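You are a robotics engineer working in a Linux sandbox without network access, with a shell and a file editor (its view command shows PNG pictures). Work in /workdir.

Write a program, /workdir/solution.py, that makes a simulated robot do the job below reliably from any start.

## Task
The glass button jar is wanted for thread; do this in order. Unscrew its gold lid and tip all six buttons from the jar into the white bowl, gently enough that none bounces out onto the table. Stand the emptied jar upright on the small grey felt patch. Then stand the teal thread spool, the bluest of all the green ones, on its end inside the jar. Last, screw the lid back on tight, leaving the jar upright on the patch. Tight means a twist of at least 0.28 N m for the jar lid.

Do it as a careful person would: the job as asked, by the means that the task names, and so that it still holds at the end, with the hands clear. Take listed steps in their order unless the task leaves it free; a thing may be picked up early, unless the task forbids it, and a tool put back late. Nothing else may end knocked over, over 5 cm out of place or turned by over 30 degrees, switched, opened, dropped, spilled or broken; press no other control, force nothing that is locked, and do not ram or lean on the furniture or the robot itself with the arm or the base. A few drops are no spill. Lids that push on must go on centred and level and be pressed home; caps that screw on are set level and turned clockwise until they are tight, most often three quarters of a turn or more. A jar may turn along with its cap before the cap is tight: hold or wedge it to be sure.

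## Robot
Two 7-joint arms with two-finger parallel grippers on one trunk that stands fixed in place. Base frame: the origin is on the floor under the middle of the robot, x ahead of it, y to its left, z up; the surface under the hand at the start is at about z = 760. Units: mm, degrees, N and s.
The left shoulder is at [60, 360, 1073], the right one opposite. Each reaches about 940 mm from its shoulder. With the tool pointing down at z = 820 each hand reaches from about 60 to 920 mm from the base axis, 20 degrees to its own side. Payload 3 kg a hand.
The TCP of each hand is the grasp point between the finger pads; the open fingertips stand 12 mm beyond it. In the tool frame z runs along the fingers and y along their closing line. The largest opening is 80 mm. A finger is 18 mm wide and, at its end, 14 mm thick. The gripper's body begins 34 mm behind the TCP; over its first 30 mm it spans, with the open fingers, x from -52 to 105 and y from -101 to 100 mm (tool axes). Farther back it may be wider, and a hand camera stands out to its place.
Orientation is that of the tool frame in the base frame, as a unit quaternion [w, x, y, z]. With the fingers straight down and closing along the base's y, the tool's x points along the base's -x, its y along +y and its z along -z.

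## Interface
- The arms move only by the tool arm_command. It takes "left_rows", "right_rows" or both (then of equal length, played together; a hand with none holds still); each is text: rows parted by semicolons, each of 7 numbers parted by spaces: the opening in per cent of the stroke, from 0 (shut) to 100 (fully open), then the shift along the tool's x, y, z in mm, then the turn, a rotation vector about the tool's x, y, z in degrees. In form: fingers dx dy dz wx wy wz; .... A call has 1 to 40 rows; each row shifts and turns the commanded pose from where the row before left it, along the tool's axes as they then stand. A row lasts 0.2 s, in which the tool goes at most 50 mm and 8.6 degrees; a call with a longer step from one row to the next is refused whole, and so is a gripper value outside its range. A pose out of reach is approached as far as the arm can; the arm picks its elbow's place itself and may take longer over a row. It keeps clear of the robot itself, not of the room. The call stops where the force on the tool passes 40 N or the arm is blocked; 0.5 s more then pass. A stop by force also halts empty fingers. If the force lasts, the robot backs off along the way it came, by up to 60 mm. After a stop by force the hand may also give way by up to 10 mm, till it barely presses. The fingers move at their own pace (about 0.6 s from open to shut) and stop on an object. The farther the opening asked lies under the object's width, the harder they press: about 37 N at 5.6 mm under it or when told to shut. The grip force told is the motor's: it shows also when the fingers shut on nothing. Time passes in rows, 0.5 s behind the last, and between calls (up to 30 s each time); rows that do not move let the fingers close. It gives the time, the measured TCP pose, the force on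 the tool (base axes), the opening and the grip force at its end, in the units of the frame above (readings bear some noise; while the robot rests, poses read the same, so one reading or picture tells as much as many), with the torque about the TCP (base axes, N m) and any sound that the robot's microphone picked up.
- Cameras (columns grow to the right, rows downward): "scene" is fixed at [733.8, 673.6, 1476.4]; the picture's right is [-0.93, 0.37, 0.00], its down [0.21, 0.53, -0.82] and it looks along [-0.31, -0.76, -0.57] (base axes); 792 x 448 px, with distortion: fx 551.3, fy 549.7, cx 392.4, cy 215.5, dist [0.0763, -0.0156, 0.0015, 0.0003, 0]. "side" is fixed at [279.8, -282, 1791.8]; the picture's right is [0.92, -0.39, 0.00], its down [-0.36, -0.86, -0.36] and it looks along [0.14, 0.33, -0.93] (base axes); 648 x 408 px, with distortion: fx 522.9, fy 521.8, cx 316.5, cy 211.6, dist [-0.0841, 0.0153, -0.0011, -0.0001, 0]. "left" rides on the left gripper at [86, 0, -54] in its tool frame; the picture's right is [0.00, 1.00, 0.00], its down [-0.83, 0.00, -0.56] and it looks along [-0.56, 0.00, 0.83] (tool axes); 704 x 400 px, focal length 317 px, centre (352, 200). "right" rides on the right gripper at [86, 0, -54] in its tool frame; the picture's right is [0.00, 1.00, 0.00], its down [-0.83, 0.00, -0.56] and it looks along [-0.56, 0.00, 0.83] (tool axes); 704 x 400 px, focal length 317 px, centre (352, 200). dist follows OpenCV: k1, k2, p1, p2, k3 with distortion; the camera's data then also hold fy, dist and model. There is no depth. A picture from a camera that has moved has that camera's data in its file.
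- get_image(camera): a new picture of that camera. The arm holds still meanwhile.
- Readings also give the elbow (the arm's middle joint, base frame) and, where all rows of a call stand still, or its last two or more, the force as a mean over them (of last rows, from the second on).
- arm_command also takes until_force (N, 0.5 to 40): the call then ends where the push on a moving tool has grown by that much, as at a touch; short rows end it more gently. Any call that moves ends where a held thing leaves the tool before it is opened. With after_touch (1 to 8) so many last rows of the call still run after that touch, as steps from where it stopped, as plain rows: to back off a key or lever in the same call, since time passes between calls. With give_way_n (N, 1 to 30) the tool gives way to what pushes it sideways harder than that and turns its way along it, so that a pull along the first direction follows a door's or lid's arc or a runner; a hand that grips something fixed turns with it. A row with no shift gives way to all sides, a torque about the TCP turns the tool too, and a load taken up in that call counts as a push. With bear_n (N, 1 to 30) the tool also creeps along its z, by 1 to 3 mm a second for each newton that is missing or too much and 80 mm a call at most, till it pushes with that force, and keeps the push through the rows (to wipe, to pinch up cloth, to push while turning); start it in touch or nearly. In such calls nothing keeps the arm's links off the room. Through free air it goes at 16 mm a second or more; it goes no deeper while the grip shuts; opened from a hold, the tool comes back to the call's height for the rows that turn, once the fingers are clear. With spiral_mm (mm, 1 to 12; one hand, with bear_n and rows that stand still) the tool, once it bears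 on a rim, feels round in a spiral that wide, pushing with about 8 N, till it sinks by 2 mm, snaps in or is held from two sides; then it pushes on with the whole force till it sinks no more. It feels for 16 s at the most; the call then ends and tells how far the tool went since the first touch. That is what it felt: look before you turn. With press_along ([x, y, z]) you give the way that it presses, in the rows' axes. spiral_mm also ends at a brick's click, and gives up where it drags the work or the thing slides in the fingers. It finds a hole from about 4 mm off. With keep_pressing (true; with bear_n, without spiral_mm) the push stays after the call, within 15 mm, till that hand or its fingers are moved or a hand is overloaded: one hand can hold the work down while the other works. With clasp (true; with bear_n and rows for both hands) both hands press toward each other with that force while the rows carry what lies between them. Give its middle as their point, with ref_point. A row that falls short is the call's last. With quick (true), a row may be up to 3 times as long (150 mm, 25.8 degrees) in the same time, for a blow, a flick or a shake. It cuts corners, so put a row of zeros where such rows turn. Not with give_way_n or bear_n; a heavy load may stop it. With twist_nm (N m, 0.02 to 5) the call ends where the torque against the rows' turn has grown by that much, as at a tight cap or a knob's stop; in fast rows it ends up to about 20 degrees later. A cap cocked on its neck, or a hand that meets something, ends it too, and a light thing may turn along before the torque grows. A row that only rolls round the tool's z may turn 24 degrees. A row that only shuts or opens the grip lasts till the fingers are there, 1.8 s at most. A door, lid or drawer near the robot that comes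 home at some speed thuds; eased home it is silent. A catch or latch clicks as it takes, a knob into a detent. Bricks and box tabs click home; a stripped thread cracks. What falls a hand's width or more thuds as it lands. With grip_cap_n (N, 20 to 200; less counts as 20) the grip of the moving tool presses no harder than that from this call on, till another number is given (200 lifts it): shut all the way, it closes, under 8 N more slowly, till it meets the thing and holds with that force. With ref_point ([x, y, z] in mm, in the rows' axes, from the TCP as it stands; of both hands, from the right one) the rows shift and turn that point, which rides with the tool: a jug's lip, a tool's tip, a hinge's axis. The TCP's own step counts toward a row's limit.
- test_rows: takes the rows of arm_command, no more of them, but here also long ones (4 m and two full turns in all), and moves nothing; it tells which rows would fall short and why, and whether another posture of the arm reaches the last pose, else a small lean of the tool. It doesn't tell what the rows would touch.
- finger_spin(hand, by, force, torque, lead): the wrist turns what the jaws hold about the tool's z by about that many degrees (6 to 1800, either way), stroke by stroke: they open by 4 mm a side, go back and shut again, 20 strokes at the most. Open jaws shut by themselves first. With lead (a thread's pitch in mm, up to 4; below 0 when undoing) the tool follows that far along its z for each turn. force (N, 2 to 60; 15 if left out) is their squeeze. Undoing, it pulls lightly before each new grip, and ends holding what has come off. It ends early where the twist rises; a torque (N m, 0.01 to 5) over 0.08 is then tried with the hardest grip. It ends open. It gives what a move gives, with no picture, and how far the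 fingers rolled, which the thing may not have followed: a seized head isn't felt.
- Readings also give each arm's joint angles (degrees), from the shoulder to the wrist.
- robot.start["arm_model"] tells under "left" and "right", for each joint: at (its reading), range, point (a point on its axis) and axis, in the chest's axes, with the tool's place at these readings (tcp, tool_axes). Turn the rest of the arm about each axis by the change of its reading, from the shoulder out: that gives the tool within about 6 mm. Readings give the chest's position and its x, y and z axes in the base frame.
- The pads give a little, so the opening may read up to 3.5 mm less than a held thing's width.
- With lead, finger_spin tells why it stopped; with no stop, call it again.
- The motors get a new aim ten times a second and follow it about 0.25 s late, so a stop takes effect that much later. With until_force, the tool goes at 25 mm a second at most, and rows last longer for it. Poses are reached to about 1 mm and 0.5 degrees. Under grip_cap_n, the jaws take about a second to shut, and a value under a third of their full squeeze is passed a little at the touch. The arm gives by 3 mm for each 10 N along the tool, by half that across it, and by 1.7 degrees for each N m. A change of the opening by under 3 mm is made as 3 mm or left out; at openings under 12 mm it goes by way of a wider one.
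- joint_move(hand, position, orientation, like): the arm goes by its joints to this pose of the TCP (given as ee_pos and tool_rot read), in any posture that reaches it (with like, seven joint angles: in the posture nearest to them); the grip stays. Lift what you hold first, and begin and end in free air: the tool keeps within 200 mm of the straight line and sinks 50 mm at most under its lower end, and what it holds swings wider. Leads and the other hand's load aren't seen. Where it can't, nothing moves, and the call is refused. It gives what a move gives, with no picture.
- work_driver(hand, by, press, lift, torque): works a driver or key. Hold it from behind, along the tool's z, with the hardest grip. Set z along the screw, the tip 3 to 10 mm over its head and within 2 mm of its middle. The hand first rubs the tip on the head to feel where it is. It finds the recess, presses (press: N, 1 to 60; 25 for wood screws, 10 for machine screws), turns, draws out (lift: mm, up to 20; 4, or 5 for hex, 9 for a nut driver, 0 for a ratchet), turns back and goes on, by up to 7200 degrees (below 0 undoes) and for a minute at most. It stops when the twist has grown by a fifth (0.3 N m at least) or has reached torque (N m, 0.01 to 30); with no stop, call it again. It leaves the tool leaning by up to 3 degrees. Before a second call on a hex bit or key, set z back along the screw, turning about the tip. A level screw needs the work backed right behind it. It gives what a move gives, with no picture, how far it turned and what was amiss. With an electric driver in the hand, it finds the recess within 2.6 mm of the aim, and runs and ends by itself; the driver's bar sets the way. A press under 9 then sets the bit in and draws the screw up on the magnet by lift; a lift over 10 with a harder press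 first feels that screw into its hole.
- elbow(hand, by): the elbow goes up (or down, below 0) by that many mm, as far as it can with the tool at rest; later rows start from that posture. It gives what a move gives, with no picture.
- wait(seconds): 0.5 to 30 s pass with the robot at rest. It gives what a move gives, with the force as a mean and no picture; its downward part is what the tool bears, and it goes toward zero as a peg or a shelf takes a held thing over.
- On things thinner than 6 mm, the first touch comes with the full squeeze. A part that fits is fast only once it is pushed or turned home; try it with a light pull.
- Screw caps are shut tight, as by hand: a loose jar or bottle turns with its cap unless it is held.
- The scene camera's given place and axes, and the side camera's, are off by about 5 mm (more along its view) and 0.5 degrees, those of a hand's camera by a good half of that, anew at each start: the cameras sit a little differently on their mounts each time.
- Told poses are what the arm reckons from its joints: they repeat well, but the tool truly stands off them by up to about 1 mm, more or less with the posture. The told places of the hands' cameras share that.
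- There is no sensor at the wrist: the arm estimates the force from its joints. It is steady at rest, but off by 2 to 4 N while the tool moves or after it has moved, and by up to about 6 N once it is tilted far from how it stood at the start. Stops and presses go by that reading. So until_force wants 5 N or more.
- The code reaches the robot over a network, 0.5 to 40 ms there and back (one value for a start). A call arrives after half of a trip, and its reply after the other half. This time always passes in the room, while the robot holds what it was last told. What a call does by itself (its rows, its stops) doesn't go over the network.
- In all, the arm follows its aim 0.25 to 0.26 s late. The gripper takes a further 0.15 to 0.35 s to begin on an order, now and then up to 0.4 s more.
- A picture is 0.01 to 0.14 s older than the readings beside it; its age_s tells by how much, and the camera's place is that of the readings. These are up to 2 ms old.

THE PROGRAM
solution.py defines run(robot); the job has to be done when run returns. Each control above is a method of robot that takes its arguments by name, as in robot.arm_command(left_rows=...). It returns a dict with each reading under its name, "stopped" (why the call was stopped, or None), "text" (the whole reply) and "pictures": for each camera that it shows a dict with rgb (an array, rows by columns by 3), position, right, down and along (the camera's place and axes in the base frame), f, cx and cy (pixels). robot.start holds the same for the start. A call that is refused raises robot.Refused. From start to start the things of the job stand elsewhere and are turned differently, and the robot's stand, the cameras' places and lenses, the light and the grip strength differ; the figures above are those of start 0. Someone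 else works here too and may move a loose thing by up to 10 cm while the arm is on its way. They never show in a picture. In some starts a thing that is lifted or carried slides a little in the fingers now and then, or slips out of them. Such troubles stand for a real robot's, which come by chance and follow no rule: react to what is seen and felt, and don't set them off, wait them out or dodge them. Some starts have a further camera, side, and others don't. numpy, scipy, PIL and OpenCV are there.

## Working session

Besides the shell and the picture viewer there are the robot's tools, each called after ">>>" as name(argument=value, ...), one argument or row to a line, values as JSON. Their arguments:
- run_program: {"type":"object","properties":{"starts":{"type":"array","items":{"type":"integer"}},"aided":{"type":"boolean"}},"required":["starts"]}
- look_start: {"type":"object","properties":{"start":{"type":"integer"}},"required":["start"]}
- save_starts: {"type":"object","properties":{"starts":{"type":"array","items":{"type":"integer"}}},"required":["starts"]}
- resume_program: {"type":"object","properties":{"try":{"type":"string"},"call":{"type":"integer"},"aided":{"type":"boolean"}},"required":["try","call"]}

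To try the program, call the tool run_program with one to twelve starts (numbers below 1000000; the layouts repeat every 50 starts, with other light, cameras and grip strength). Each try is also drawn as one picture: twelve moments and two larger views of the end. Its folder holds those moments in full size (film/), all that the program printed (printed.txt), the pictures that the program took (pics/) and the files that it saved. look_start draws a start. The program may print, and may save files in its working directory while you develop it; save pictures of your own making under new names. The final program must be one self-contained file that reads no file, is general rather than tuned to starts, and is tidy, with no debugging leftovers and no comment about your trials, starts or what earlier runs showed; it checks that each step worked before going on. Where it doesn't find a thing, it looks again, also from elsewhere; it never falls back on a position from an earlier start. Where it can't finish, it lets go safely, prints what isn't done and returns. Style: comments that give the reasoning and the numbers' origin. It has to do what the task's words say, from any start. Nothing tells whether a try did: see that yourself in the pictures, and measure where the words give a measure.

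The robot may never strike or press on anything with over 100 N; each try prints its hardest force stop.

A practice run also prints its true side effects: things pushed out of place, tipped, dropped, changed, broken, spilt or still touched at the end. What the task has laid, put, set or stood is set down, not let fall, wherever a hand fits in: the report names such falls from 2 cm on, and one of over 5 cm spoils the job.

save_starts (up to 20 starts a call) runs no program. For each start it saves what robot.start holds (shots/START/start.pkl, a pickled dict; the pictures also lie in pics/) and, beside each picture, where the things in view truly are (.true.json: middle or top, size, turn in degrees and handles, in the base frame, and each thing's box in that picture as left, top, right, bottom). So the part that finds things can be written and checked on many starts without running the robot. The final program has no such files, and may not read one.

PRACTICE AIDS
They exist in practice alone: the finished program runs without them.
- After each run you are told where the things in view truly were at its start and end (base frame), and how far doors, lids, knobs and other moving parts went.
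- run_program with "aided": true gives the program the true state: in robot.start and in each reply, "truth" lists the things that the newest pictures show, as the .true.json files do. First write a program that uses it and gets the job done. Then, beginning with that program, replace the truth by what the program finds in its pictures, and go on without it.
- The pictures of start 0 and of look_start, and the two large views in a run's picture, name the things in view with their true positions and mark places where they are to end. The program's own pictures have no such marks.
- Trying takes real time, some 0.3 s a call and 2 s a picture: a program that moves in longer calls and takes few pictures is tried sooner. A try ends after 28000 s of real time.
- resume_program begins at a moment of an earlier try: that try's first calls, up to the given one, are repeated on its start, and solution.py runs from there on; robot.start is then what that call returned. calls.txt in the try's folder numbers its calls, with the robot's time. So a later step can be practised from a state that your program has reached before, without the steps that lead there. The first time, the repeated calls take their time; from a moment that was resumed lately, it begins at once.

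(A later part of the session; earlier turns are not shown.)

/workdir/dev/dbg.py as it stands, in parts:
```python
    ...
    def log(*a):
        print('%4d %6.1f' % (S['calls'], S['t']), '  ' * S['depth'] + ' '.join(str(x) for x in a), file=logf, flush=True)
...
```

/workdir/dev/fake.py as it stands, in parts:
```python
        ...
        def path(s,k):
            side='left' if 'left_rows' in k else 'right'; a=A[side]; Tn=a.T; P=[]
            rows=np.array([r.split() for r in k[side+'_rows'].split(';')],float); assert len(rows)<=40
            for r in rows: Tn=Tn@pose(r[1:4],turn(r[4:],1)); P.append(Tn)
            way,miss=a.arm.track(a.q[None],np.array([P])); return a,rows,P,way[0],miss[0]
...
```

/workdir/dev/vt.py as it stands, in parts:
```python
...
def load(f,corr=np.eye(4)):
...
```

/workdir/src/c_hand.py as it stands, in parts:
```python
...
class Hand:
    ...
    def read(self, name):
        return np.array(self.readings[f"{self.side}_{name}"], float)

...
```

>>> run_program(
  starts=[153,117,118,119,120,121,122,123,124,125],
  aided=true,
)

```text
start 153: the program ran to its end; ended at 456 s after 318 calls; force stops 0; side effects: none; picture: runs/060_start153/film.png
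truly, at the start (base frame, mm): button jar middle [282.0, -119.0, 809.0], turned 161.0 degrees; damping bowl middle [445.0, -102.0, 786.0], turned 37.0 degrees; button middle [292.0, -110.0, 766.0], turned -119.0 degrees; button middle [295.0, -123.0, 769.0], turned -39.0 degrees; felt patch middle [356.0, 311.0, 761.0], turned -160.0 degrees; thread spool middle [758.0, 139.0, 778.0], turned 31.0 degrees; snap press lever middle [762.0, -210.0, 1070.0], turned to -0.0 degrees (shut 0.0, open 32.0); taped forest green thread spool middle [654.0, 226.0, 776.0], turned 33.0 degrees; taped jade green thread spool middle [664.0, 156.0, 777.0], turned 34.0 degrees; forest green thread spool middle [628.0, 208.0, 775.0], turned 33.0 degrees; taped leaf green thread spool middle [697.0, 170.0, 777.0], turned 34.0 degrees; taped jade green thread spool middle [680.0, 242.0, 775.0], turned 33.0 degrees; leaf green thread spool middle [726.0, 189.0, 778.0], turned 34.0 degrees; jar lid middle [282.0, -119.0, 854.0], turned 161.0 degrees; forest green thread spool middle [601.0, 194.0, 775.0], turned 33.0 degrees; taped bottle green thread spool middle [636.0, 136.0, 777.0], turned 34.0 degrees
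truly, at the end (base frame, mm): button jar middle [354.0, 308.0, 812.0], turned -131.0 degrees; damping bowl middle [445.0, -102.0, 786.0], turned 37.0 degrees; button middle [446.0, -85.0, 769.0], turned 9.0 degrees; button middle [462.0, -110.0, 769.0], turned 108.0 degrees; button middle [458.0, -88.0, 772.0], turned -80.0 degrees; button middle [431.0, -113.0, 769.0], turned -110.0 degrees; button middle [459.0, -97.0, 775.0], turned -4.0 degrees; button middle [440.0, -113.0, 772.0], turned -48.0 degrees; felt patch middle [357.0, 309.0, 761.0], turned -160.0 degrees; thread spool middle [354.0, 307.0, 795.0], turned 174.0 degrees; jar lid middle [354.0, 308.0, 857.0], turned 36.0 degrees; stitch length dial middle [644.0, 651.0, 978.0], turned to -20.0 degrees (shut -60.0, open 60.0); bobbin winder shaft middle [695.0, 640.0, 1039.0], turned to 0.0 degrees (shut 0.0, open 360.0); bobbin winder lever middle [687.0, 692.0, 1043.0], slid to 0.0 (shut 0.0, open 20.0)
truly, parts that move: snap press lever turns from 0 (shut) to 32 (open) degrees: -0 at the start, -0 to -0 on the way, -0 at the end; press ram slides from 0 (shut) to 39 (open) mm: -0 at the start, -0 to -0 on the way, -0 at the end; handwheel turns from 0 (shut) to 360 (open) degrees: -0 at the start, -0 to -0 on the way, -0 at the end; bobbin winder shaft turns from 0 (shut) to 360 (open) degrees: 0 at the start, 0 to 0 on the way, 0 at the end; stitch length dial turns from -60 (shut) to 60 (open) degrees: -20 at the start, -20 to -20 on the way, -20 at the end; bobbin winder lever slides from 0 (shut) to 20 (open) mm: 0 at the start, 0 to 0 on the way, 0 at the end; lint roller drum turns from 0 (shut) to 360 (open) degrees: 0 at the start, 0 to 0 on the way, 0 at the end; stitch pattern dial turns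 from -60 (shut) to 60 (open) degrees: -60 at the start, -60 to -60 on the way, -60 at the end
The lid is tightened to about 0.60 N m.
Done.

start 117: the program ran to its end; ended at 470 s after 344 calls; force stops 0; side effects: none; picture: runs/060_start117/film.png
truly, at the start (base frame, mm): button jar middle [576.0, -90.0, 809.0], turned -10.0 degrees; damping bowl middle [335.0, -138.0, 786.0], turned -107.0 degrees; button middle [590.0, -93.0, 766.0], turned -10.0 degrees; button middle [571.0, -77.0, 766.0], turned 30.0 degrees; button middle [567.0, -101.0, 766.0], turned 70.0 degrees; button middle [585.0, -80.0, 769.0], turned 110.0 degrees; button middle [562.0, -88.0, 769.0], turned 150.0 degrees; button middle [581.0, -103.0, 769.0], turned -170.0 degrees; felt patch middle [365.0, 198.0, 761.0], turned -88.0 degrees; thread spool middle [758.0, 139.0, 778.0], turned 31.0 degrees; snap press lever middle [762.0, -210.0, 1070.0], turned to -0.0 degrees (shut 0.0, open 32.0); press ram middle [822.0, -210.0, 922.0], slid to -0.0 (shut 0.0, open 39.0); jar lid middle [576.0, -90.0, 854.0], turned -10.0 degrees; sticky tape roll middle [692.0, -283.0, 805.0], turned -8.0 degrees; taped forest green thread spool middle [654.0, 226.0, 776.0], turned 33.0 degrees; tape dispenser middle [670.0, -280.0, 787.0], turned -8.0 degrees
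truly, at the end (base frame, mm): button jar middle [367.0, 197.0, 812.0], turned -66.0 degrees; damping bowl middle [335.0, -138.0, 786.0], turned -107.0 degrees; button middle [346.0, -139.0, 769.0], turned 154.0 degrees; button middle [332.0, -148.0, 773.0], turned 9.0 degrees; button middle [357.0, -157.0, 774.0], turned 153.0 degrees; button middle [325.0, -125.0, 771.0], turned 64.0 degrees; button middle [352.0, -139.0, 774.0], turned 83.0 degrees; button middle [314.0, -137.0, 771.0], turned 84.0 degrees; felt patch middle [368.0, 199.0, 761.0], turned -88.0 degrees; thread spool middle [368.0, 197.0, 795.0], turned 174.0 degrees; stitch length dial middle [644.0, 651.0, 978.0], turned to -20.0 degrees (shut -60.0, open 60.0); jar lid middle [367.0, 197.0, 857.0], turned 95.0 degrees; bobbin winder shaft middle [695.0, 640.0, 1039.0], turned to 0.0 degrees (shut 0.0, open 360.0); bobbin winder lever middle [687.0, 692.0, 1043.0], slid to 0.0 (shut 0.0, open 20.0); handwheel middle [705.0, 581.0, 975.0], turned to -0.0 degrees (shut 0.0, open 360.0)
truly, parts that move: snap press lever turns from 0 (shut) to 32 (open) degrees: -0 at the start, -0 to -0 on the way, -0 at the end; press ram slides from 0 (shut) to 39 (open) mm: -0 at the start, -0 to -0 on the way, -0 at the end; handwheel turns from 0 (shut) to 360 (open) degrees: -0 at the start, -0 to -0 on the way, -0 at the end; lint roller drum turns from 0 (shut) to 360 (open) degrees: 0 at the start, 0 to 0 on the way, 0 at the end; stitch length dial turns from -60 (shut) to 60 (open) degrees: -20 at the start, -20 to -20 on the way, -20 at the end; bobbin winder shaft turns from 0 (shut) to 360 (open) degrees: 0 at the start, 0 to 0 on the way, 0 at the end; bobbin winder lever slides from 0 (shut) to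 20 (open) mm: 0 at the start, 0 to 0 on the way, 0 at the end; stitch pattern dial turns from -60 (shut) to 60 (open) degrees: -60 at the start, -60 to -60 on the way, -60 at the end
The lid is tightened to about 0.71 N m.
Done.

start 118: the program ran to its end; ended at 516 s after 365 calls; force stops 0; side effects: none; picture: runs/060_start118/film.png
truly, at the start (base frame, mm): button jar middle [398.0, -122.0, 809.0], turned -9.0 degrees; damping bowl middle [500.0, 4.0, 786.0], turned 176.0 degrees; button middle [393.0, -109.0, 766.0], turned 31.0 degrees; button middle [407.0, -111.0, 769.0], turned 111.0 degrees; button middle [384.0, -120.0, 769.0], turned 151.0 degrees; button middle [403.0, -135.0, 769.0], turned -169.0 degrees; felt patch middle [408.0, 280.0, 761.0], turned -125.0 degrees; thread spool middle [758.0, 89.0, 778.0], turned 31.0 degrees; snap press lever middle [762.0, -260.0, 1070.0], turned to -0.0 degrees (shut 0.0, open 32.0); jar lid middle [398.0, -122.0, 854.0], turned -9.0 degrees; moss green thread spool middle [568.0, 228.0, 775.0], turned 34.0 degrees; forest green thread spool middle [601.0, 144.0, 775.0], turned 33.0 degrees; forest green thread spool middle [628.0, 158.0, 775.0], turned 33.0 degrees; forest green thread spool middle [596.0, 245.0, 775.0], turned 33.0 degrees; taped forest green thread spool middle [654.0, 176.0, 776.0], turned 33.0 degrees; taped jade green thread spool middle [680.0, 192.0, 775.0], turned 33.0 degrees
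truly, at the end (base frame, mm): button jar middle [411.0, 281.0, 812.0], turned -75.0 degrees; damping bowl middle [500.0, 4.0, 786.0], turned 176.0 degrees; button middle [491.0, 4.0, 772.0], turned -117.0 degrees; button middle [517.0, -5.0, 773.0], turned -71.0 degrees; button middle [483.0, 3.0, 769.0], turned -99.0 degrees; button middle [508.0, -1.0, 769.0], turned -52.0 degrees; felt patch middle [408.0, 282.0, 761.0], turned -125.0 degrees; thread spool middle [412.0, 291.0, 795.0], turned -165.0 degrees; jar lid middle [411.0, 281.0, 857.0], turned 29.0 degrees; handwheel middle [705.0, 531.0, 975.0], turned to -0.0 degrees (shut 0.0, open 360.0)
truly, parts that move: snap press lever turns from 0 (shut) to 32 (open) degrees: -0 at the start, -0 to -0 on the way, -0 at the end; press ram slides from 0 (shut) to 39 (open) mm: -0 at the start, -0 to -0 on the way, -0 at the end; handwheel turns from 0 (shut) to 360 (open) degrees: -0 at the start, -0 to -0 on the way, -0 at the end; bobbin winder shaft turns from 0 (shut) to 360 (open) degrees: 0 at the start, 0 to 0 on the way, 0 at the end; stitch length dial turns from -60 (shut) to 60 (open) degrees: -20 at the start, -20 to -20 on the way, -20 at the end; lint roller drum turns from 0 (shut) to 360 (open) degrees: 0 at the start, 0 to 0 on the way, 0 at the end
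The lid is tightened to about 0.61 N m.
Done.

start 119: the program ran to its end; ended at 508 s after 341 calls; force stops 0; side effects: none; picture: runs/060_start119/film.png
truly, at the start (base frame, mm): button jar middle [544.0, 190.0, 809.0], turned -11.0 degrees; damping bowl middle [628.0, -114.0, 786.0], turned -22.0 degrees; button middle [558.0, 187.0, 766.0], turned -11.0 degrees; button middle [540.0, 203.0, 766.0], turned 29.0 degrees; button middle [535.0, 180.0, 766.0], turned 69.0 degrees; button middle [553.0, 200.0, 769.0], turned 109.0 degrees; button middle [530.0, 193.0, 769.0], turned 149.0 degrees; button middle [548.0, 177.0, 769.0], turned -171.0 degrees; felt patch middle [347.0, 350.0, 761.0], turned 103.0 degrees; thread spool middle [808.0, 139.0, 778.0], turned 31.0 degrees; handwheel middle [755.0, 581.0, 975.0], turned to -0.0 degrees (shut 0.0, open 360.0); jar lid middle [544.0, 190.0, 854.0], turned -11.0 degrees; bobbin winder shaft middle [745.0, 640.0, 1039.0], turned to 0.0 degrees (shut 0.0, open 360.0); stitch length dial middle [694.0, 651.0, 978.0], turned to -20.0 degrees (shut -60.0, open 60.0); lint roller middle [669.0, 396.0, 785.0], turned 1.0 degrees; bobbin winder lever middle [737.0, 692.0, 1043.0], slid to 0.0 (shut 0.0, open 20.0)
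truly, at the end (base frame, mm): button jar middle [344.0, 345.0, 812.0], turned 23.0 degrees; damping bowl middle [628.0, -114.0, 786.0], turned -22.0 degrees; button middle [617.0, -102.0, 773.0], turned -31.0 degrees; button middle [643.0, -94.0, 776.0], turned 77.0 degrees; button middle [636.0, -97.0, 772.0], turned -13.0 degrees; button middle [637.0, -136.0, 772.0], turned -11.0 degrees; button middle [629.0, -96.0, 769.0], turned 30.0 degrees; button middle [641.0, -115.0, 769.0], turned -168.0 degrees; felt patch middle [348.0, 347.0, 761.0], turned 103.0 degrees; thread spool middle [344.0, 345.0, 795.0], turned -129.0 degrees; jar lid middle [344.0, 345.0, 857.0], turned 117.0 degrees
truly, parts that move: handwheel turns from 0 (shut) to 360 (open) degrees: -0 at the start, -0 to -0 on the way, -0 at the end; bobbin winder shaft turns from 0 (shut) to 360 (open) degrees: 0 at the start, 0 to 0 on the way, 0 at the end; stitch length dial turns from -60 (shut) to 60 (open) degrees: -20 at the start, -20 to -20 on the way, -20 at the end; bobbin winder lever slides from 0 (shut) to 20 (open) mm: 0 at the start, 0 to 0 on the way, 0 at the end; snap press lever turns from 0 (shut) to 32 (open) degrees: -0 at the start, -0 to -0 on the way, -0 at the end; lint roller drum turns from 0 (shut) to 360 (open) degrees: 0 at the start, 0 to 0 on the way, 0 at the end; press ram slides from 0 (shut) to 39 (open) mm: -0 at the start, -0 to -0 on the way, -0 at the end; stitch pattern dial turns from -60 (shut) to 60 (open) degrees: -60 at the start, -60 to -60 on the way, -60 at the end
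The lid is tightened to about 0.61 N m.
Done.

start 120: the program ran to its end; ended at 447 s after 315 calls; force stops 0; side effects: none; picture: runs/060_start120/film.png
truly, at the start (base frame, mm): button jar middle [385.0, 275.0, 809.0], turned -82.0 degrees; damping bowl middle [306.0, -10.0, 786.0], turned 39.0 degrees; button middle [387.0, 261.0, 766.0], turned -82.0 degrees; button middle [396.0, 283.0, 766.0], turned -42.0 degrees; button middle [372.0, 280.0, 766.0], turned -2.0 degrees; button middle [398.0, 270.0, 769.0], turned 38.0 degrees; button middle [383.0, 289.0, 769.0], turned 78.0 degrees; button middle [374.0, 267.0, 769.0], turned 118.0 degrees; felt patch middle [357.0, 172.0, 761.0], turned -137.0 degrees; thread spool middle [758.0, 139.0, 778.0], turned 31.0 degrees; jar lid middle [385.0, 275.0, 854.0], turned -82.0 degrees; stitch length dial middle [644.0, 651.0, 978.0], turned to -20.0 degrees (shut -60.0, open 60.0); handwheel middle [705.0, 581.0, 975.0], turned to -0.0 degrees (shut 0.0, open 360.0); lint roller middle [619.0, 396.0, 785.0], turned 1.0 degrees; stitch pattern dial middle [644.0, 651.0, 895.0], turned to -60.0 degrees (shut -60.0, open 60.0); felt patch middle [570.0, 485.0, 761.0], turned -85.0 degrees
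truly, at the end (base frame, mm): button jar middle [360.0, 171.0, 812.0], turned -109.0 degrees; damping bowl middle [306.0, -10.0, 786.0], turned 39.0 degrees; button middle [327.0, -13.0, 775.0], turned -95.0 degrees; button middle [326.0, -34.0, 775.0], turned 62.0 degrees; button middle [324.0, -4.0, 771.0], turned -117.0 degrees; button middle [286.0, -19.0, 771.0], turned -7.0 degrees; button middle [297.0, 2.0, 769.0], turned 16.0 degrees; button middle [312.0, -19.0, 769.0], turned 40.0 degrees; felt patch middle [358.0, 174.0, 761.0], turned -137.0 degrees; thread spool middle [360.0, 170.0, 795.0], turned 154.0 degrees; stitch length dial middle [644.0, 651.0, 978.0], turned to -20.0 degrees (shut -60.0, open 60.0); bobbin winder shaft middle [695.0, 640.0, 1039.0], turned to 0.0 degrees (shut 0.0, open 360.0); jar lid middle [360.0, 171.0, 857.0], turned 84.0 degrees; bobbin winder lever middle [687.0, 692.0, 1043.0], slid to 0.0 (shut 0.0, open 20.0); handwheel middle [705.0, 581.0, 975.0], turned to -0.0 degrees (shut 0.0, open 360.0)
truly, parts that move: stitch length dial turns from -60 (shut) to 60 (open) degrees: -20 at the start, -20 to -20 on the way, -20 at the end; handwheel turns from 0 (shut) to 360 (open) degrees: -0 at the start, -0 to -0 on the way, -0 at the end; stitch pattern dial turns from -60 (shut) to 60 (open) degrees: -60 at the start, -60 to -60 on the way, -60 at the end; snap press lever turns from 0 (shut) to 32 (open) degrees: -0 at the start, -0 to -0 on the way, -0 at the end; bobbin winder shaft turns from 0 (shut) to 360 (open) degrees: 0 at the start, 0 to 0 on the way, 0 at the end; press ram slides from 0 (shut) to 39 (open) mm: -0 at the start, -0 to -0 on the way, -0 at the end; lint roller drum turns from 0 (shut) to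 360 (open) degrees: 0 at the start, 0 to 0 on the way, 0 at the end; bobbin winder lever slides from 0 (shut) to 20 (open) mm: 0 at the start, 0 to 0 on the way, 0 at the end
The lid is tightened to about 0.92 N m.
Done.

start 121: the program ran to its end; ended at 522 s after 376 calls; force stops 0; side effects: none; picture: runs/060_start121/film.png
truly, at the start (base frame, mm): button jar middle [313.0, 31.0, 809.0], turned 43.0 degrees; damping bowl middle [373.0, -102.0, 786.0], turned 14.0 degrees; button middle [316.0, 17.0, 766.0], turned 123.0 degrees; button middle [310.0, 44.0, 769.0], turned 163.0 degrees; button middle [303.0, 22.0, 769.0], turned -157.0 degrees; button middle [326.0, 27.0, 769.0], turned -117.0 degrees; felt patch middle [328.0, 460.0, 761.0], turned 114.0 degrees; thread spool middle [758.0, 139.0, 778.0], turned 31.0 degrees; snap press lever middle [762.0, -210.0, 1070.0], turned to -0.0 degrees (shut 0.0, open 32.0); press ram middle [822.0, -210.0, 922.0], slid to -0.0 (shut 0.0, open 39.0); moss green thread spool middle [568.0, 278.0, 775.0], turned 34.0 degrees; lint roller middle [619.0, 396.0, 785.0], turned 1.0 degrees; forest green thread spool middle [596.0, 295.0, 775.0], turned 33.0 degrees; handwheel middle [705.0, 581.0, 975.0], turned to -0.0 degrees (shut 0.0, open 360.0); stitch length dial middle [644.0, 651.0, 978.0], turned to -20.0 degrees (shut -60.0, open 60.0); bobbin winder shaft middle [695.0, 640.0, 1039.0], turned to 0.0 degrees (shut 0.0, open 360.0)
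truly, at the end (base frame, mm): button jar middle [327.0, 456.0, 812.0], turned 126.0 degrees; damping bowl middle [373.0, -102.0, 786.0], turned 14.0 degrees; button middle [370.0, -100.0, 772.0], turned -7.0 degrees; button middle [373.0, -113.0, 769.0], turned 22.0 degrees; button middle [384.0, -75.0, 777.0], turned -140.0 degrees; button middle [378.0, -84.0, 771.0], turned -80.0 degrees; button middle [392.0, -102.0, 769.0], turned -101.0 degrees; button middle [388.0, -113.0, 772.0], turned -165.0 degrees; felt patch middle [327.0, 459.0, 761.0], turned 114.0 degrees; thread spool middle [325.0, 455.0, 795.0], turned -169.0 degrees; jar lid middle [327.0, 456.0, 857.0], turned -179.0 degrees; stitch length dial middle [644.0, 651.0, 978.0], turned to -20.0 degrees (shut -60.0, open 60.0); bobbin winder shaft middle [695.0, 640.0, 1039.0], turned to 0.0 degrees (shut 0.0, open 360.0); bobbin winder lever middle [687.0, 692.0, 1043.0], slid to 0.0 (shut 0.0, open 20.0); handwheel middle [705.0, 581.0, 975.0], turned to -0.0 degrees (shut 0.0, open 360.0)
truly, parts that move: snap press lever turns from 0 (shut) to 32 (open) degrees: -0 at the start, -0 to -0 on the way, -0 at the end; press ram slides from 0 (shut) to 39 (open) mm: -0 at the start, -0 to -0 on the way, -0 at the end; handwheel turns from 0 (shut) to 360 (open) degrees: -0 at the start, -0 to -0 on the way, -0 at the end; stitch length dial turns from -60 (shut) to 60 (open) degrees: -20 at the start, -20 to -20 on the way, -20 at the end; bobbin winder shaft turns from 0 (shut) to 360 (open) degrees: 0 at the start, 0 to 0 on the way, 0 at the end; power switch slides from 0 (shut) to 22 (open) mm: 0 at the start, 0 to 0 on the way, 0 at the end; stitch pattern dial turns from -60 (shut) to 60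 (open) degrees: -60 at the start, -60 to -60 on the way, -60 at the end; speed slider slides from 0 (shut) to 40 (open) mm: 0 at the start, 0 to 0 on the way, 0 at the end
While screwing the lid on: the right arm fell short
While letting go: the right arm fell short
The lid is tightened to about 0.96 N m.
Done.

start 122: the program ran to its end; ended at 463 s after 312 calls; force stops 0; side effects: none; picture: runs/060_start122/film.png
truly, at the start (base frame, mm): button jar middle [306.0, 187.0, 809.0], turned 6.0 degrees; damping bowl middle [492.0, -317.0, 786.0], turned 75.0 degrees; button middle [320.0, 188.0, 766.0], turned 6.0 degrees; button middle [298.0, 198.0, 766.0], turned 46.0 degrees; button middle [312.0, 200.0, 769.0], turned 126.0 degrees; button middle [314.0, 176.0, 769.0], turned -154.0 degrees; felt patch middle [499.0, 272.0, 761.0], turned -151.0 degrees; thread spool middle [808.0, 139.0, 778.0], turned 31.0 degrees; jar lid middle [306.0, 187.0, 854.0], turned 6.0 degrees; snap press lever middle [812.0, -210.0, 1070.0], turned to -0.0 degrees (shut 0.0, open 32.0); tailors chalk middle [602.0, -269.0, 763.0], turned -70.0 degrees; taped bottle green thread spool middle [659.0, 116.0, 777.0], turned 34.0 degrees
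truly, at the end (base frame, mm): button jar middle [501.0, 274.0, 812.0], turned 4.0 degrees; damping bowl middle [492.0, -317.0, 786.0], turned 75.0 degrees; button middle [504.0, -333.0, 772.0], turned 152.0 degrees; button middle [513.0, -327.0, 776.0], turned -159.0 degrees; button middle [484.0, -343.0, 773.0], turned 20.0 degrees; button middle [488.0, -319.0, 772.0], turned 49.0 degrees; button middle [504.0, -353.0, 780.0], turned -60.0 degrees; felt patch middle [500.0, 273.0, 761.0], turned -151.0 degrees; thread spool middle [501.0, 274.0, 795.0], turned 173.0 degrees; jar lid middle [501.0, 274.0, 857.0], turned -169.0 degrees
truly, parts that move: snap press lever turns from 0 (shut) to 32 (open) degrees: -0 at the start, -0 to -0 on the way, -0 at the end; press ram slides from 0 (shut) to 39 (open) mm: -0 at the start, -0 to -0 on the way, -0 at the end; stitch length dial turns from -60 (shut) to 60 (open) degrees: -20 at the start, -20 to -20 on the way, -20 at the end; handwheel turns from 0 (shut) to 360 (open) degrees: -0 at the start, -0 to -0 on the way, -0 at the end; stitch pattern dial turns from -60 (shut) to 60 (open) degrees: -60 at the start, -60 to -60 on the way, -60 at the end; bobbin winder shaft turns from 0 (shut) to 360 (open) degrees: 0 at the start, 0 to 0 on the way, 0 at the end; lint roller drum turns from 0 (shut) to 360 (open) degrees: 0 at the start, 0 to 0 on the way, 0 at the end
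The lid is tightened to about 0.60 N m.
Done.

start 123: the program ran to its end; ended at 445 s after 316 calls; force stops 1, the hardest at 40 N; side effects: none; picture: runs/060_start123/film.png
truly, at the start (base frame, mm): button jar middle [539.0, -38.0, 809.0], turned 82.0 degrees; damping bowl middle [305.0, -301.0, 786.0], turned -179.0 degrees; button middle [541.0, -24.0, 766.0], turned 82.0 degrees; button middle [526.0, -43.0, 766.0], turned 122.0 degrees; button middle [550.0, -47.0, 766.0], turned 162.0 degrees; button middle [528.0, -29.0, 769.0], turned -158.0 degrees; button middle [537.0, -52.0, 769.0], turned -118.0 degrees; button middle [552.0, -33.0, 769.0], turned -78.0 degrees; felt patch middle [354.0, 54.0, 761.0], turned 52.0 degrees; thread spool middle [758.0, 139.0, 778.0], turned 31.0 degrees; snap press lever middle [762.0, -210.0, 1070.0], turned to -0.0 degrees (shut 0.0, open 32.0); taped jade green thread spool middle [664.0, 156.0, 777.0], turned 34.0 degrees; taped bottle green thread spool middle [636.0, 136.0, 777.0], turned 34.0 degrees; taped leaf green thread spool middle [697.0, 170.0, 777.0], turned 34.0 degrees; forest green thread spool middle [628.0, 208.0, 775.0], turned 33.0 degrees; taped bottle green thread spool middle [609.0, 116.0, 777.0], turned 34.0 degrees
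truly, at the end (base frame, mm): button jar middle [355.0, 51.0, 812.0], turned 144.0 degrees; damping bowl middle [305.0, -301.0, 786.0], turned -179.0 degrees; button middle [321.0, -315.0, 773.0], turned -19.0 degrees; button middle [300.0, -309.0, 771.0], turned 102.0 degrees; button middle [289.0, -312.0, 772.0], turned -54.0 degrees; button middle [323.0, -294.0, 773.0], turned -65.0 degrees; button middle [302.0, -284.0, 769.0], turned 13.0 degrees; felt patch middle [354.0, 54.0, 761.0], turned 52.0 degrees; thread spool middle [354.0, 51.0, 795.0], turned 175.0 degrees; stitch length dial middle [644.0, 651.0, 978.0], turned to -20.0 degrees (shut -60.0, open 60.0); bobbin winder shaft middle [695.0, 640.0, 1039.0], turned to 0.0 degrees (shut 0.0, open 360.0); handwheel middle [705.0, 581.0, 975.0], turned to -0.0 degrees (shut 0.0, open 360.0)
truly, parts that move: snap press lever turns from 0 (shut) to 32 (open) degrees: -0 at the start, -0 to -0 on the way, -0 at the end; press ram slides from 0 (shut) to 39 (open) mm: -0 at the start, -0 to -0 on the way, -0 at the end; handwheel turns from 0 (shut) to 360 (open) degrees: -0 at the start, -0 to -0 on the way, -0 at the end; lint roller drum turns from 0 (shut) to 360 (open) degrees: 0 at the start, 0 to 0 on the way, 0 at the end; stitch length dial turns from -60 (shut) to 60 (open) degrees: -20 at the start, -20 to -20 on the way, -20 at the end; bobbin winder shaft turns from 0 (shut) to 360 (open) degrees: 0 at the start, 0 to 0 on the way, 0 at the end
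The lid is tightened to about 0.61 N m.
Done.

start 124: the program ran to its end; ended at 614 s after 442 calls; force stops 0; side effects: none; picture: runs/060_start124/film.png
truly, at the start (base frame, mm): button jar middle [325.0, 137.0, 809.0], turned -151.0 degrees; damping bowl middle [356.0, -237.0, 786.0], turned 76.0 degrees; button middle [337.0, 130.0, 766.0], turned -111.0 degrees; button middle [325.0, 123.0, 769.0], turned -31.0 degrees; button middle [337.0, 144.0, 769.0], turned 9.0 degrees; button middle [313.0, 144.0, 769.0], turned 49.0 degrees; felt patch middle [276.0, -45.0, 761.0], turned 172.0 degrees; thread spool middle [758.0, 39.0, 778.0], turned 31.0 degrees; snap press lever middle [762.0, -310.0, 1070.0], turned to -0.0 degrees (shut 0.0, open 32.0); handwheel middle [705.0, 481.0, 975.0], turned to -0.0 degrees (shut 0.0, open 360.0); bobbin winder shaft middle [695.0, 540.0, 1039.0], turned to 0.0 degrees (shut 0.0, open 360.0); press ram middle [822.0, -310.0, 922.0], slid to -0.0 (shut 0.0, open 39.0); lint roller middle [619.0, 296.0, 785.0], turned 1.0 degrees; stitch length dial middle [644.0, 551.0, 978.0], turned to -20.0 degrees (shut -60.0, open 60.0); jar lid middle [325.0, 137.0, 854.0], turned -151.0 degrees; moss green thread spool middle [568.0, 178.0, 775.0], turned 34.0 degrees
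truly, at the end (base frame, mm): button jar middle [276.0, -43.0, 812.0], turned -56.0 degrees; damping bowl middle [356.0, -237.0, 786.0], turned 76.0 degrees; button middle [378.0, -253.0, 773.0], turned 79.0 degrees; button middle [357.0, -267.0, 774.0], turned -81.0 degrees; button middle [341.0, -247.0, 771.0], turned -93.0 degrees; button middle [370.0, -226.0, 769.0], turned 35.0 degrees; button middle [357.0, -246.0, 769.0], turned 126.0 degrees; button middle [367.0, -232.0, 772.0], turned 165.0 degrees; felt patch middle [278.0, -43.0, 761.0], turned 172.0 degrees; thread spool middle [287.0, -42.0, 795.0], turned 176.0 degrees; stitch length dial middle [644.0, 551.0, 978.0], turned to -20.0 degrees (shut -60.0, open 60.0); bobbin winder lever middle [687.0, 592.0, 1043.0], slid to 0.0 (shut 0.0, open 20.0); bobbin winder shaft middle [695.0, 540.0, 1039.0], turned to 0.0 degrees (shut 0.0, open 360.0); stitch pattern dial middle [644.0, 551.0, 895.0], turned to -60.0 degrees (shut -60.0, open 60.0); speed slider middle [645.0, 700.0, 983.0], slid to 0.0 (shut 0.0, open 40.0); handwheel middle [705.0, 481.0, 975.0], turned to -0.0 degrees (shut 0.0, open 360.0)
truly, parts that move: snap press lever turns from 0 (shut) to 32 (open) degrees: -0 at the start, -0 to -0 on the way, -0 at the end; handwheel turns from 0 (shut) to 360 (open) degrees: -0 at the start, -0 to -0 on the way, -0 at the end; bobbin winder shaft turns from 0 (shut) to 360 (open) degrees: 0 at the start, 0 to 0 on the way, 0 at the end; press ram slides from 0 (shut) to 39 (open) mm: -0 at the start, -0 to -0 on the way, -0 at the end; stitch length dial turns from -60 (shut) to 60 (open) degrees: -20 at the start, -20 to -20 on the way, -20 at the end; stitch pattern dial turns from -60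 (shut) to 60 (open) degrees: -60 at the start, -60 to -60 on the way, -60 at the end; bobbin winder lever slides from 0 (shut) to 20 (open) mm: 0 at the start, 0 to 0 on the way, 0 at the end; speed slider slides from 0 (shut) to 40 (open) mm: 0 at the start, 0 to 0 on the way, 0 at the end
While standing the spool in the jar: the left hand met something
The lid is tightened to about 0.65 N m.
Done.

start 125: the program ran to its end; ended at 647 s after 454 calls; force stops 0; side effects: none; picture: runs/060_start125/film.png
truly, at the start (base frame, mm): button jar middle [282.0, -114.0, 809.0], turned 142.0 degrees; damping bowl middle [388.0, -323.0, 786.0], turned -27.0 degrees; button middle [271.0, -106.0, 766.0], turned 142.0 degrees; button middle [280.0, -128.0, 766.0], turned -178.0 degrees; button middle [295.0, -109.0, 766.0], turned -138.0 degrees; button middle [269.0, -119.0, 769.0], turned -98.0 degrees; button middle [293.0, -122.0, 769.0], turned -58.0 degrees; button middle [284.0, -100.0, 769.0], turned -18.0 degrees; felt patch middle [413.0, 164.0, 761.0], turned -43.0 degrees; thread spool middle [708.0, 89.0, 778.0], turned 31.0 degrees; snap press lever middle [712.0, -260.0, 1070.0], turned to -0.0 degrees (shut 0.0, open 32.0); forest green thread spool middle [578.0, 158.0, 775.0], turned 33.0 degrees; taped forest green thread spool middle [604.0, 176.0, 776.0], turned 33.0 degrees; forest green thread spool middle [551.0, 144.0, 775.0], turned 33.0 degrees; taped jade green thread spool middle [630.0, 192.0, 775.0], turned 33.0 degrees; taped jade green thread spool middle [614.0, 106.0, 777.0], turned 34.0 degrees
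truly, at the end (base frame, mm): button jar middle [410.0, 161.0, 812.0], turned 101.0 degrees; damping bowl middle [388.0, -323.0, 786.0], turned -27.0 degrees; button middle [385.0, -307.0, 769.0], turned 38.0 degrees; button middle [391.0, -336.0, 769.0], turned 65.0 degrees; button middle [398.0, -340.0, 772.0], turned -157.0 degrees; button middle [376.0, -307.0, 772.0], turned -50.0 degrees; button middle [375.0, -331.0, 771.0], turned -100.0 degrees; button middle [403.0, -319.0, 771.0], turned 73.0 degrees; felt patch middle [413.0, 164.0, 761.0], turned -43.0 degrees; thread spool middle [411.0, 161.0, 795.0], turned 82.0 degrees; stitch length dial middle [594.0, 601.0, 978.0], turned to -20.0 degrees (shut -60.0, open 60.0); bobbin winder shaft middle [645.0, 590.0, 1039.0], turned to 0.0 degrees (shut 0.0, open 360.0); bobbin winder lever middle [637.0, 642.0, 1043.0], slid to 0.0 (shut 0.0, open 20.0); handwheel middle [655.0, 531.0, 975.0], turned to -0.0 degrees (shut 0.0, open 360.0); stitch pattern dial middle [594.0, 601.0, 895.0], turned to -60.0 degrees (shut -60.0, open 60.0); speed slider middle [595.0, 750.0, 983.0], slid to 0.0 (shut 0.0, open 40.0)
truly, parts that move: snap press lever turns from 0 (shut) to 32 (open) degrees: -0 at the start, -0 to -0 on the way, -0 at the end; press ram slides from 0 (shut) to 39 (open) mm: -0 at the start, -0 to -0 on the way, -0 at the end; handwheel turns from 0 (shut) to 360 (open) degrees: -0 at the start, -0 to -0 on the way, -0 at the end; bobbin winder shaft turns from 0 (shut) to 360 (open) degrees: 0 at the start, 0 to 0 on the way, 0 at the end; stitch length dial turns from -60 (shut) to 60 (open) degrees: -20 at the start, -20 to -20 on the way, -20 at the end; bobbin winder lever slides from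 0 (shut) to 20 (open) mm: 0 at the start, 0 to 0 on the way, 0 at the end; stitch pattern dial turns from -60 (shut) to 60 (open) degrees: -60 at the start, -60 to -60 on the way, -60 at the end; speed slider slides from 0 (shut) to 40 (open) mm: 0 at the start, 0 to 0 on the way, 0 at the end
While tipping the buttons into the bowl: the jar slid in the fingers
While screwing the lid on: the left arm was stopped: stopped (left hand): the held thing left the tool; the commanded pose is now the measured one
While screwing the lid on: the lid lay open side up and had to be turned over
The lid is tightened to about 0.63 N m.
Done.
```

```bash
cd /workdir && cat > dev/btn.py <<'E'
import sys,glob,pickle,numpy as np,os,re
for r in sys.argv[1:]:
  for d in sorted(glob.glob(f'/workdir/runs/{r}*')):
    fs=sorted(glob.glob(d+'/*.pkl')); k=[i for i,f in enumerate(fs) if 'check_empty' in f]
    if not k: print(d,'-'); continue
    best=0;out=set();bowl=None
    for i,f in enumerate(fs):
        T=pickle.load(open(f,'rb'))['truth'] or []
        bowl=next((np.array(t['centre']) for t in T if t['name']=='damping bowl'),bowl)
        if i<k[-1]-4: continue
        B=[np.array(t['centre']) for t in T if t['name']=='button']
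        best=max(best,sum(np.hypot(*(b-bowl)[:2])<55 for b in B)); out|={tuple(b.astype(int).tolist()) for b in B if np.hypot(*(b-bowl)[:2])>=55}
    L=open(d+'/log.txt').read()
    print(os.path.basename(d),'in bowl',best,'elsewhere',out or '-', re.findall(r'<plan_pour -> \(\((-?\d+,-?\d+)',L), re.findall(r'<tip -> (\w+)',L))
E
python3 dev/btn.py 060; ./st 060 | cut -c1-420
```

```text
060_start117 in bowl 6 elsewhere - ['-40,-25'] ['True']
060_start118 in bowl 6 elsewhere - ['-40,-25'] ['True']
060_start119 in bowl 6 elsewhere - ['60,-75'] ['True']
060_start120 in bowl 6 elsewhere - ['-20,0'] ['True']
060_start121 in bowl 6 elsewhere - ['-20,-25'] ['True']
060_start122 in bowl 6 elsewhere - ['-60,-25'] ['True']
060_start123 in bowl 6 elsewhere - ['-140,-75'] ['True']
060_start124 in bowl 6 elsewhere - ['-80,-50'] ['True']
060_start125 in bowl 6 elsewhere - ['-80,-25'] ['True']
060_start153 in bowl 6 elsewhere - ['0,-25'] ['True']
060_start117 168:insert_spool 170:roll_spool 188:pick_spoolF 203:pick_spoolT lean 0.23 lean 0.04 | jar [367, 197, 812] t0 patch [368, 199, 761] t0 spool [368, 197, 795] t0 lid [367, 197, 857] t0
060_start118 168:insert_spool 171:roll_spool 190:pick_spoolF 207:pick_spoolT lean 4.37 241:rock_jar lean 1.12 lean 1.07 | jar [411, 281, 812] t0 patch [408, 282, 761] t0 spool [412, 291, 795] t0 lid [411, 281, 857] t0
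060_start119 166:insert_spool 169:roll_spool 187:pick_spoolF 203:pick_spoolT lean 0.05 lean 0.08 319:shift_jar | jar [344, 345, 812] t0 patch [348, 347, 761] t0 spool [344, 345, 795] t0 lid [344, 345, 857] t0
060_start120 163:insert_spool 166:roll_spool 183:pick_spoolF 199:pick_spoolT lean 0.30 lean 0.19 | jar [360, 171, 812] t0 patch [358, 174, 761] t0 spool [360, 170, 795] t0 lid [360, 171, 857] t0
060_start121 168:insert_spool 171:roll_spool 188:pick_spoolF 204:pick_spoolT lean 0.32 lean 0.15 319:degrees) 319!close_jar:the right arm fell short 320:degrees) 320!free_worker:the right arm fell short | jar [327, 456, 812] t0 patch [327, 459, 761] t0 spool [325, 455, 795] t0 lid [327, 456, 857] t0
060_start122 166:insert_spool 168:roll_spool 186:pick_spoolF 202:pick_spoolT lean 0.07 lean 0.14 | jar [501, 274, 812] t0 patch [500, 273, 761] t0 spool [501, 274, 795] t0 lid [501, 274, 857] t0
060_start123 128:thud 166:insert_spool 168:roll_spool 185:pick_spoolF 201:pick_spoolT lean 0.09 lean 0.24 253:REFUSED | jar [355, 51, 812] t0 patch [354, 54, 761] t0 spool [354, 51, 795] t0 lid [355, 51, 857] t0
060_start124 109:REFUSED 109:REFUSED 168:insert_spool 170:roll_spool 188:pick_spoolF 204:pick_spoolT 210:REFUSED 227!descend:the left hand met something 252:insert_spool 262:pick_spoolT 269:REFUSED 288:REFUSED lean 4.75 299:rock_jar lean 0.81 lean 0.69 365:REFUSED 366:REFUSED | jar [276, -43, 812] t0 patch [278, -43, 761] t0 spool [287, -42, 795] t0 lid [276, -43, 857] t0
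060_start125 83:REFUSED 122!lift_jar:the jar slid in the fingers 194:insert_spool 196:roll_spool 213:pick_spoolF 228:pick_spoolT lean 0.42 lean 0.60 275!try_travel:the left arm was stopped: stopped (left hand): the held thing left the lean 0.33 321!pick_lid:the lid lay open side up and had to be turned over lean 0.37 341:shift_jar 432:shift_jar | jar [410, 161, 812] t0 patch [413, 164, 761] t0 spool [411, 161, 795] t
060_start153 85:REFUSED 164:insert_spool 167:roll_spool 185:pick_spoolF 201:pick_spoolT lean 0.15 lean 0.05 | jar [354, 308, 812] t0 patch [357, 309, 761] t0 spool [354, 307, 795] t0 lid [354, 308, 857] t0
```

```bash
cd /workdir; ./lg 060_start121 305 335 | cut -c1-250; grep -E "^(31[4-9]|32[0-4]) " runs/060_start121/poses.txt | sed 's/L .* R /R /' | cut -c1-150; sed -n '/def release_jar/,/def see_jar_in_hand/p' src/f_job.py; echo; grep -n "STOP" runs/060_start123/log.txt | cut -c1-260
```

```text
 305 421.5 right.fingers 0 opening 53.3 
 305 421.5 <grip_lid -> [327.4 456.7 865.7] 
 307 424.9 right.fingers 70 opening 70.2 
 309 428.1 grip_lid [327.4 456.7 865.2]
 309 428.1 take right lid T[327.4 456.7 865.2]  54
 310 429.8 right.fingers 0 opening 52.9 
 310 429.8 <grip_lid -> [327.1 456.7 865.2] 
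 312 433.6 right.fingers 70 opening 69.8 
 314 436.8 grip_lid [327.1 456.7 864.8]
 314 436.8 take right lid T[327.1 456.7 864.8]  54
 315 438.2 right.fingers 0 opening 53.3 
 315 438.2 <grip_lid -> [326.4 456.5 864.8] 
 316 440.5 STOP arm_command stopped in row 7 (right hand): the torque grew by the amount asked; the commanded pose is now the measured one F [2.8, 0.1
 317 441.4 <screw_down -> 0.67 
 318 442.3 right.fingers 80 opening 79.9 
 319 443.0 TEXT right hand out of reach, approached as far as the arm can: row 1 (row 1: the arm would meet the other arm; short by 11.0 mm and 0.0 de
 319 443.0 !! close_jar the right arm fell short
 319 443.0 let_go 
 319 443.0 free_worker 
 320 443.7 TEXT right hand out of reach, approached as far as the arm can: row 1 (row 1: the arm would meet the other arm; short by 23.0 mm and 0.0 de
 320 443.7 !! free_worker the right arm fell short
 320 443.7 free_holder 
 320 443.7 release_jar 
 321 444.8 left.fingers 80 opening 79.9 
 328 460.6 free_worker 
 328 460.6 free_holder 
 328 460.6 close_jar 
 328 460.6 see_jar 
 330 462.1 shot 330_see_jar_left.pkl
 330 462.1 find_lid 864 [327.2 457.4 861.] 110 [6] -> T[326.4 455.2 864.3]  
 330 462.1 <see_jar [326.4 455.2 763.] err [-1.6 -1.8] 
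 330 462.1 plan_hold ((40,-40),(10,-50),(-10,-50))
 330 462.1 see_jar 
 332 463.4 shot 332_see_jar_left.pkl
 332 463.4 find_lid 864 [326.4 455.2 861.] 110 [6] -> T[326.4 455.3 864.4]  
 332 463.4 <see_jar [326.4 455.3 763.] err [-1.6 -1.7] 
 332 463.4 holds [326.4 455.3 763.] ((40,-40),(10,-50),(-10,-50))
 332 463.4 <holds -> [8] 
 332 463.4 <plan_hold -> ([5],[5],[5]) 
 333 465.5 lid_hand_over [5]
314 arm_c R [328.0,455.5,865.7] o69.8 F[2.4,-0.3,0.2] M[-0.12,0.37,0.07] q[42,88,76,48,-72,56,-14]
315 arm_c R [327.6,455.5,865.7] o53.3 F[0.3,-1.4,0.1] M[-0.05,0.48,0.06] q[42,88,76,48,-72,56,-14]
316 arm_c R [326.6,455.5,865.3] o53.3 F[-0.9,-0.3,-0.7] M[-0.01,0.1,-0.08] q[42,82,66,54,-79,52,24]
317 arm_c R [326.1,455.8,865.3] o53.3 F[0.2,-1.2,0.9] M[0.07,0.2,0.71] q[44,81,63,53,-80,53,33]
318 arm_c R [326.1,455.8,865.3] o79.9 F[0.2,-2.4,0.8] M[0.17,0.13,0.1] q[44,81,63,53,-80,53,34]
319 arm_c R [326.1,455.6,871.6] o79.9 F[-0.4,-0.6,-0.5] M[0.06,-0.01,0.05] q[44,80,63,53,-79,54,34]
320 arm_c R [325.9,455.7,871.8] o79.9 F[-0.7,-0.7,-0.6] M[0.08,-0.04,0.04] q[44,80,63,53,-79,54,34]
321 arm_c R [325.9,455.7,871.8] o79.9 F[-0.5,-0.7,-0.6] M[0.08,-0.02,0.06] q[44,80,63,53,-79,54,34]
323 arm_c R [325.9,455.7,871.6] o79.9 F[0.0,-0.9,-1.1] M[-0.07,0.09,-0.01] q[44,80,63,53,-79,54,34]
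324 joint R [563.3,176.1,986.0] o79.9 F[0.0,-0.3,0.3] M[0.23,0.26,0.07] q[23,42,40,81,-56,70,22]
    def release_jar(self):
        """Open the holder and draw it back the way it came, or upward if the arm has no room for that."""
        holder = self.holder
        if holder.cargo and self.hold:
            self.set_jar(self.jar)
        holder.fingers(80)
        self.hold = None
        back = unit(at_height(-holder.pose[:3, 2], 0))
        paths = [[moved(holder.pose, d * back + 3 * Z), moved(holder.pose, d * back + up * Z)]
                 for d, up in ((75, 60), (45, 80), (5, 90))]
        first, last = next(filter(holder.can_follow, paths), paths[-1])
        # A stretched arm swerves by 15 mm if it sets off briskly, and would brush the jar.
        shift = (first - holder.pose)[:3, 3]
        holder.go(*(moved(holder.pose, s * s * shift) for s in np.linspace(0, 1, 30)[1:]), last, step=15)

    def see_jar_in_hand(self):

215: 113  161.4       STOP arm_command stopped in row 12 (left hand): the force on the tool passed its limit at 40 N (the readings are from after the stop); the commanded pose is now the me F [-2.4, -1.4, -0.1] [-2.4, 3.4, 4.1]
290: 142  219.3         STOP arm_command stopped in row 12 (right hand): the force on the tool changed by as much as was asked; the commanded pose now lies on the row's line, as far along as  F [-2.5, -1.5, -1.1] [1.0, 1.8, 3.1]
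374: 173  256.2         STOP arm_command stopped in row 9 (left hand): the force on the tool changed by as much as was asked; the commanded pose now lies on the row's line, as far along as th F [0.0, 0.8, 2.5] [2.0, -1.1, 0.8]
407: 189  277.9         STOP arm_command stopped in row 8 (left hand): the force on the tool changed by as much as was asked; the commanded pose now lies on the row's line, as far along as th F [-0.7, -0.2, 1.1] [1.5, -0.6, 1.0]
586: 273  371.4     STOP arm_command stopped in row 18 (left hand): the force on the tool changed by as much as was asked; the commanded pose now lies on the row's line, as far along as t F [0.3, 0.3, 1.9] [-4.8, -0.2, 1.7]
610: 292  412.5     STOP arm_command stopped in row 5 (left hand): the torque grew by the amount asked; the commanded pose is now the measured one F [-2.9, -1.9, -1.3] [-3.5, 0.3, 1.9]
```

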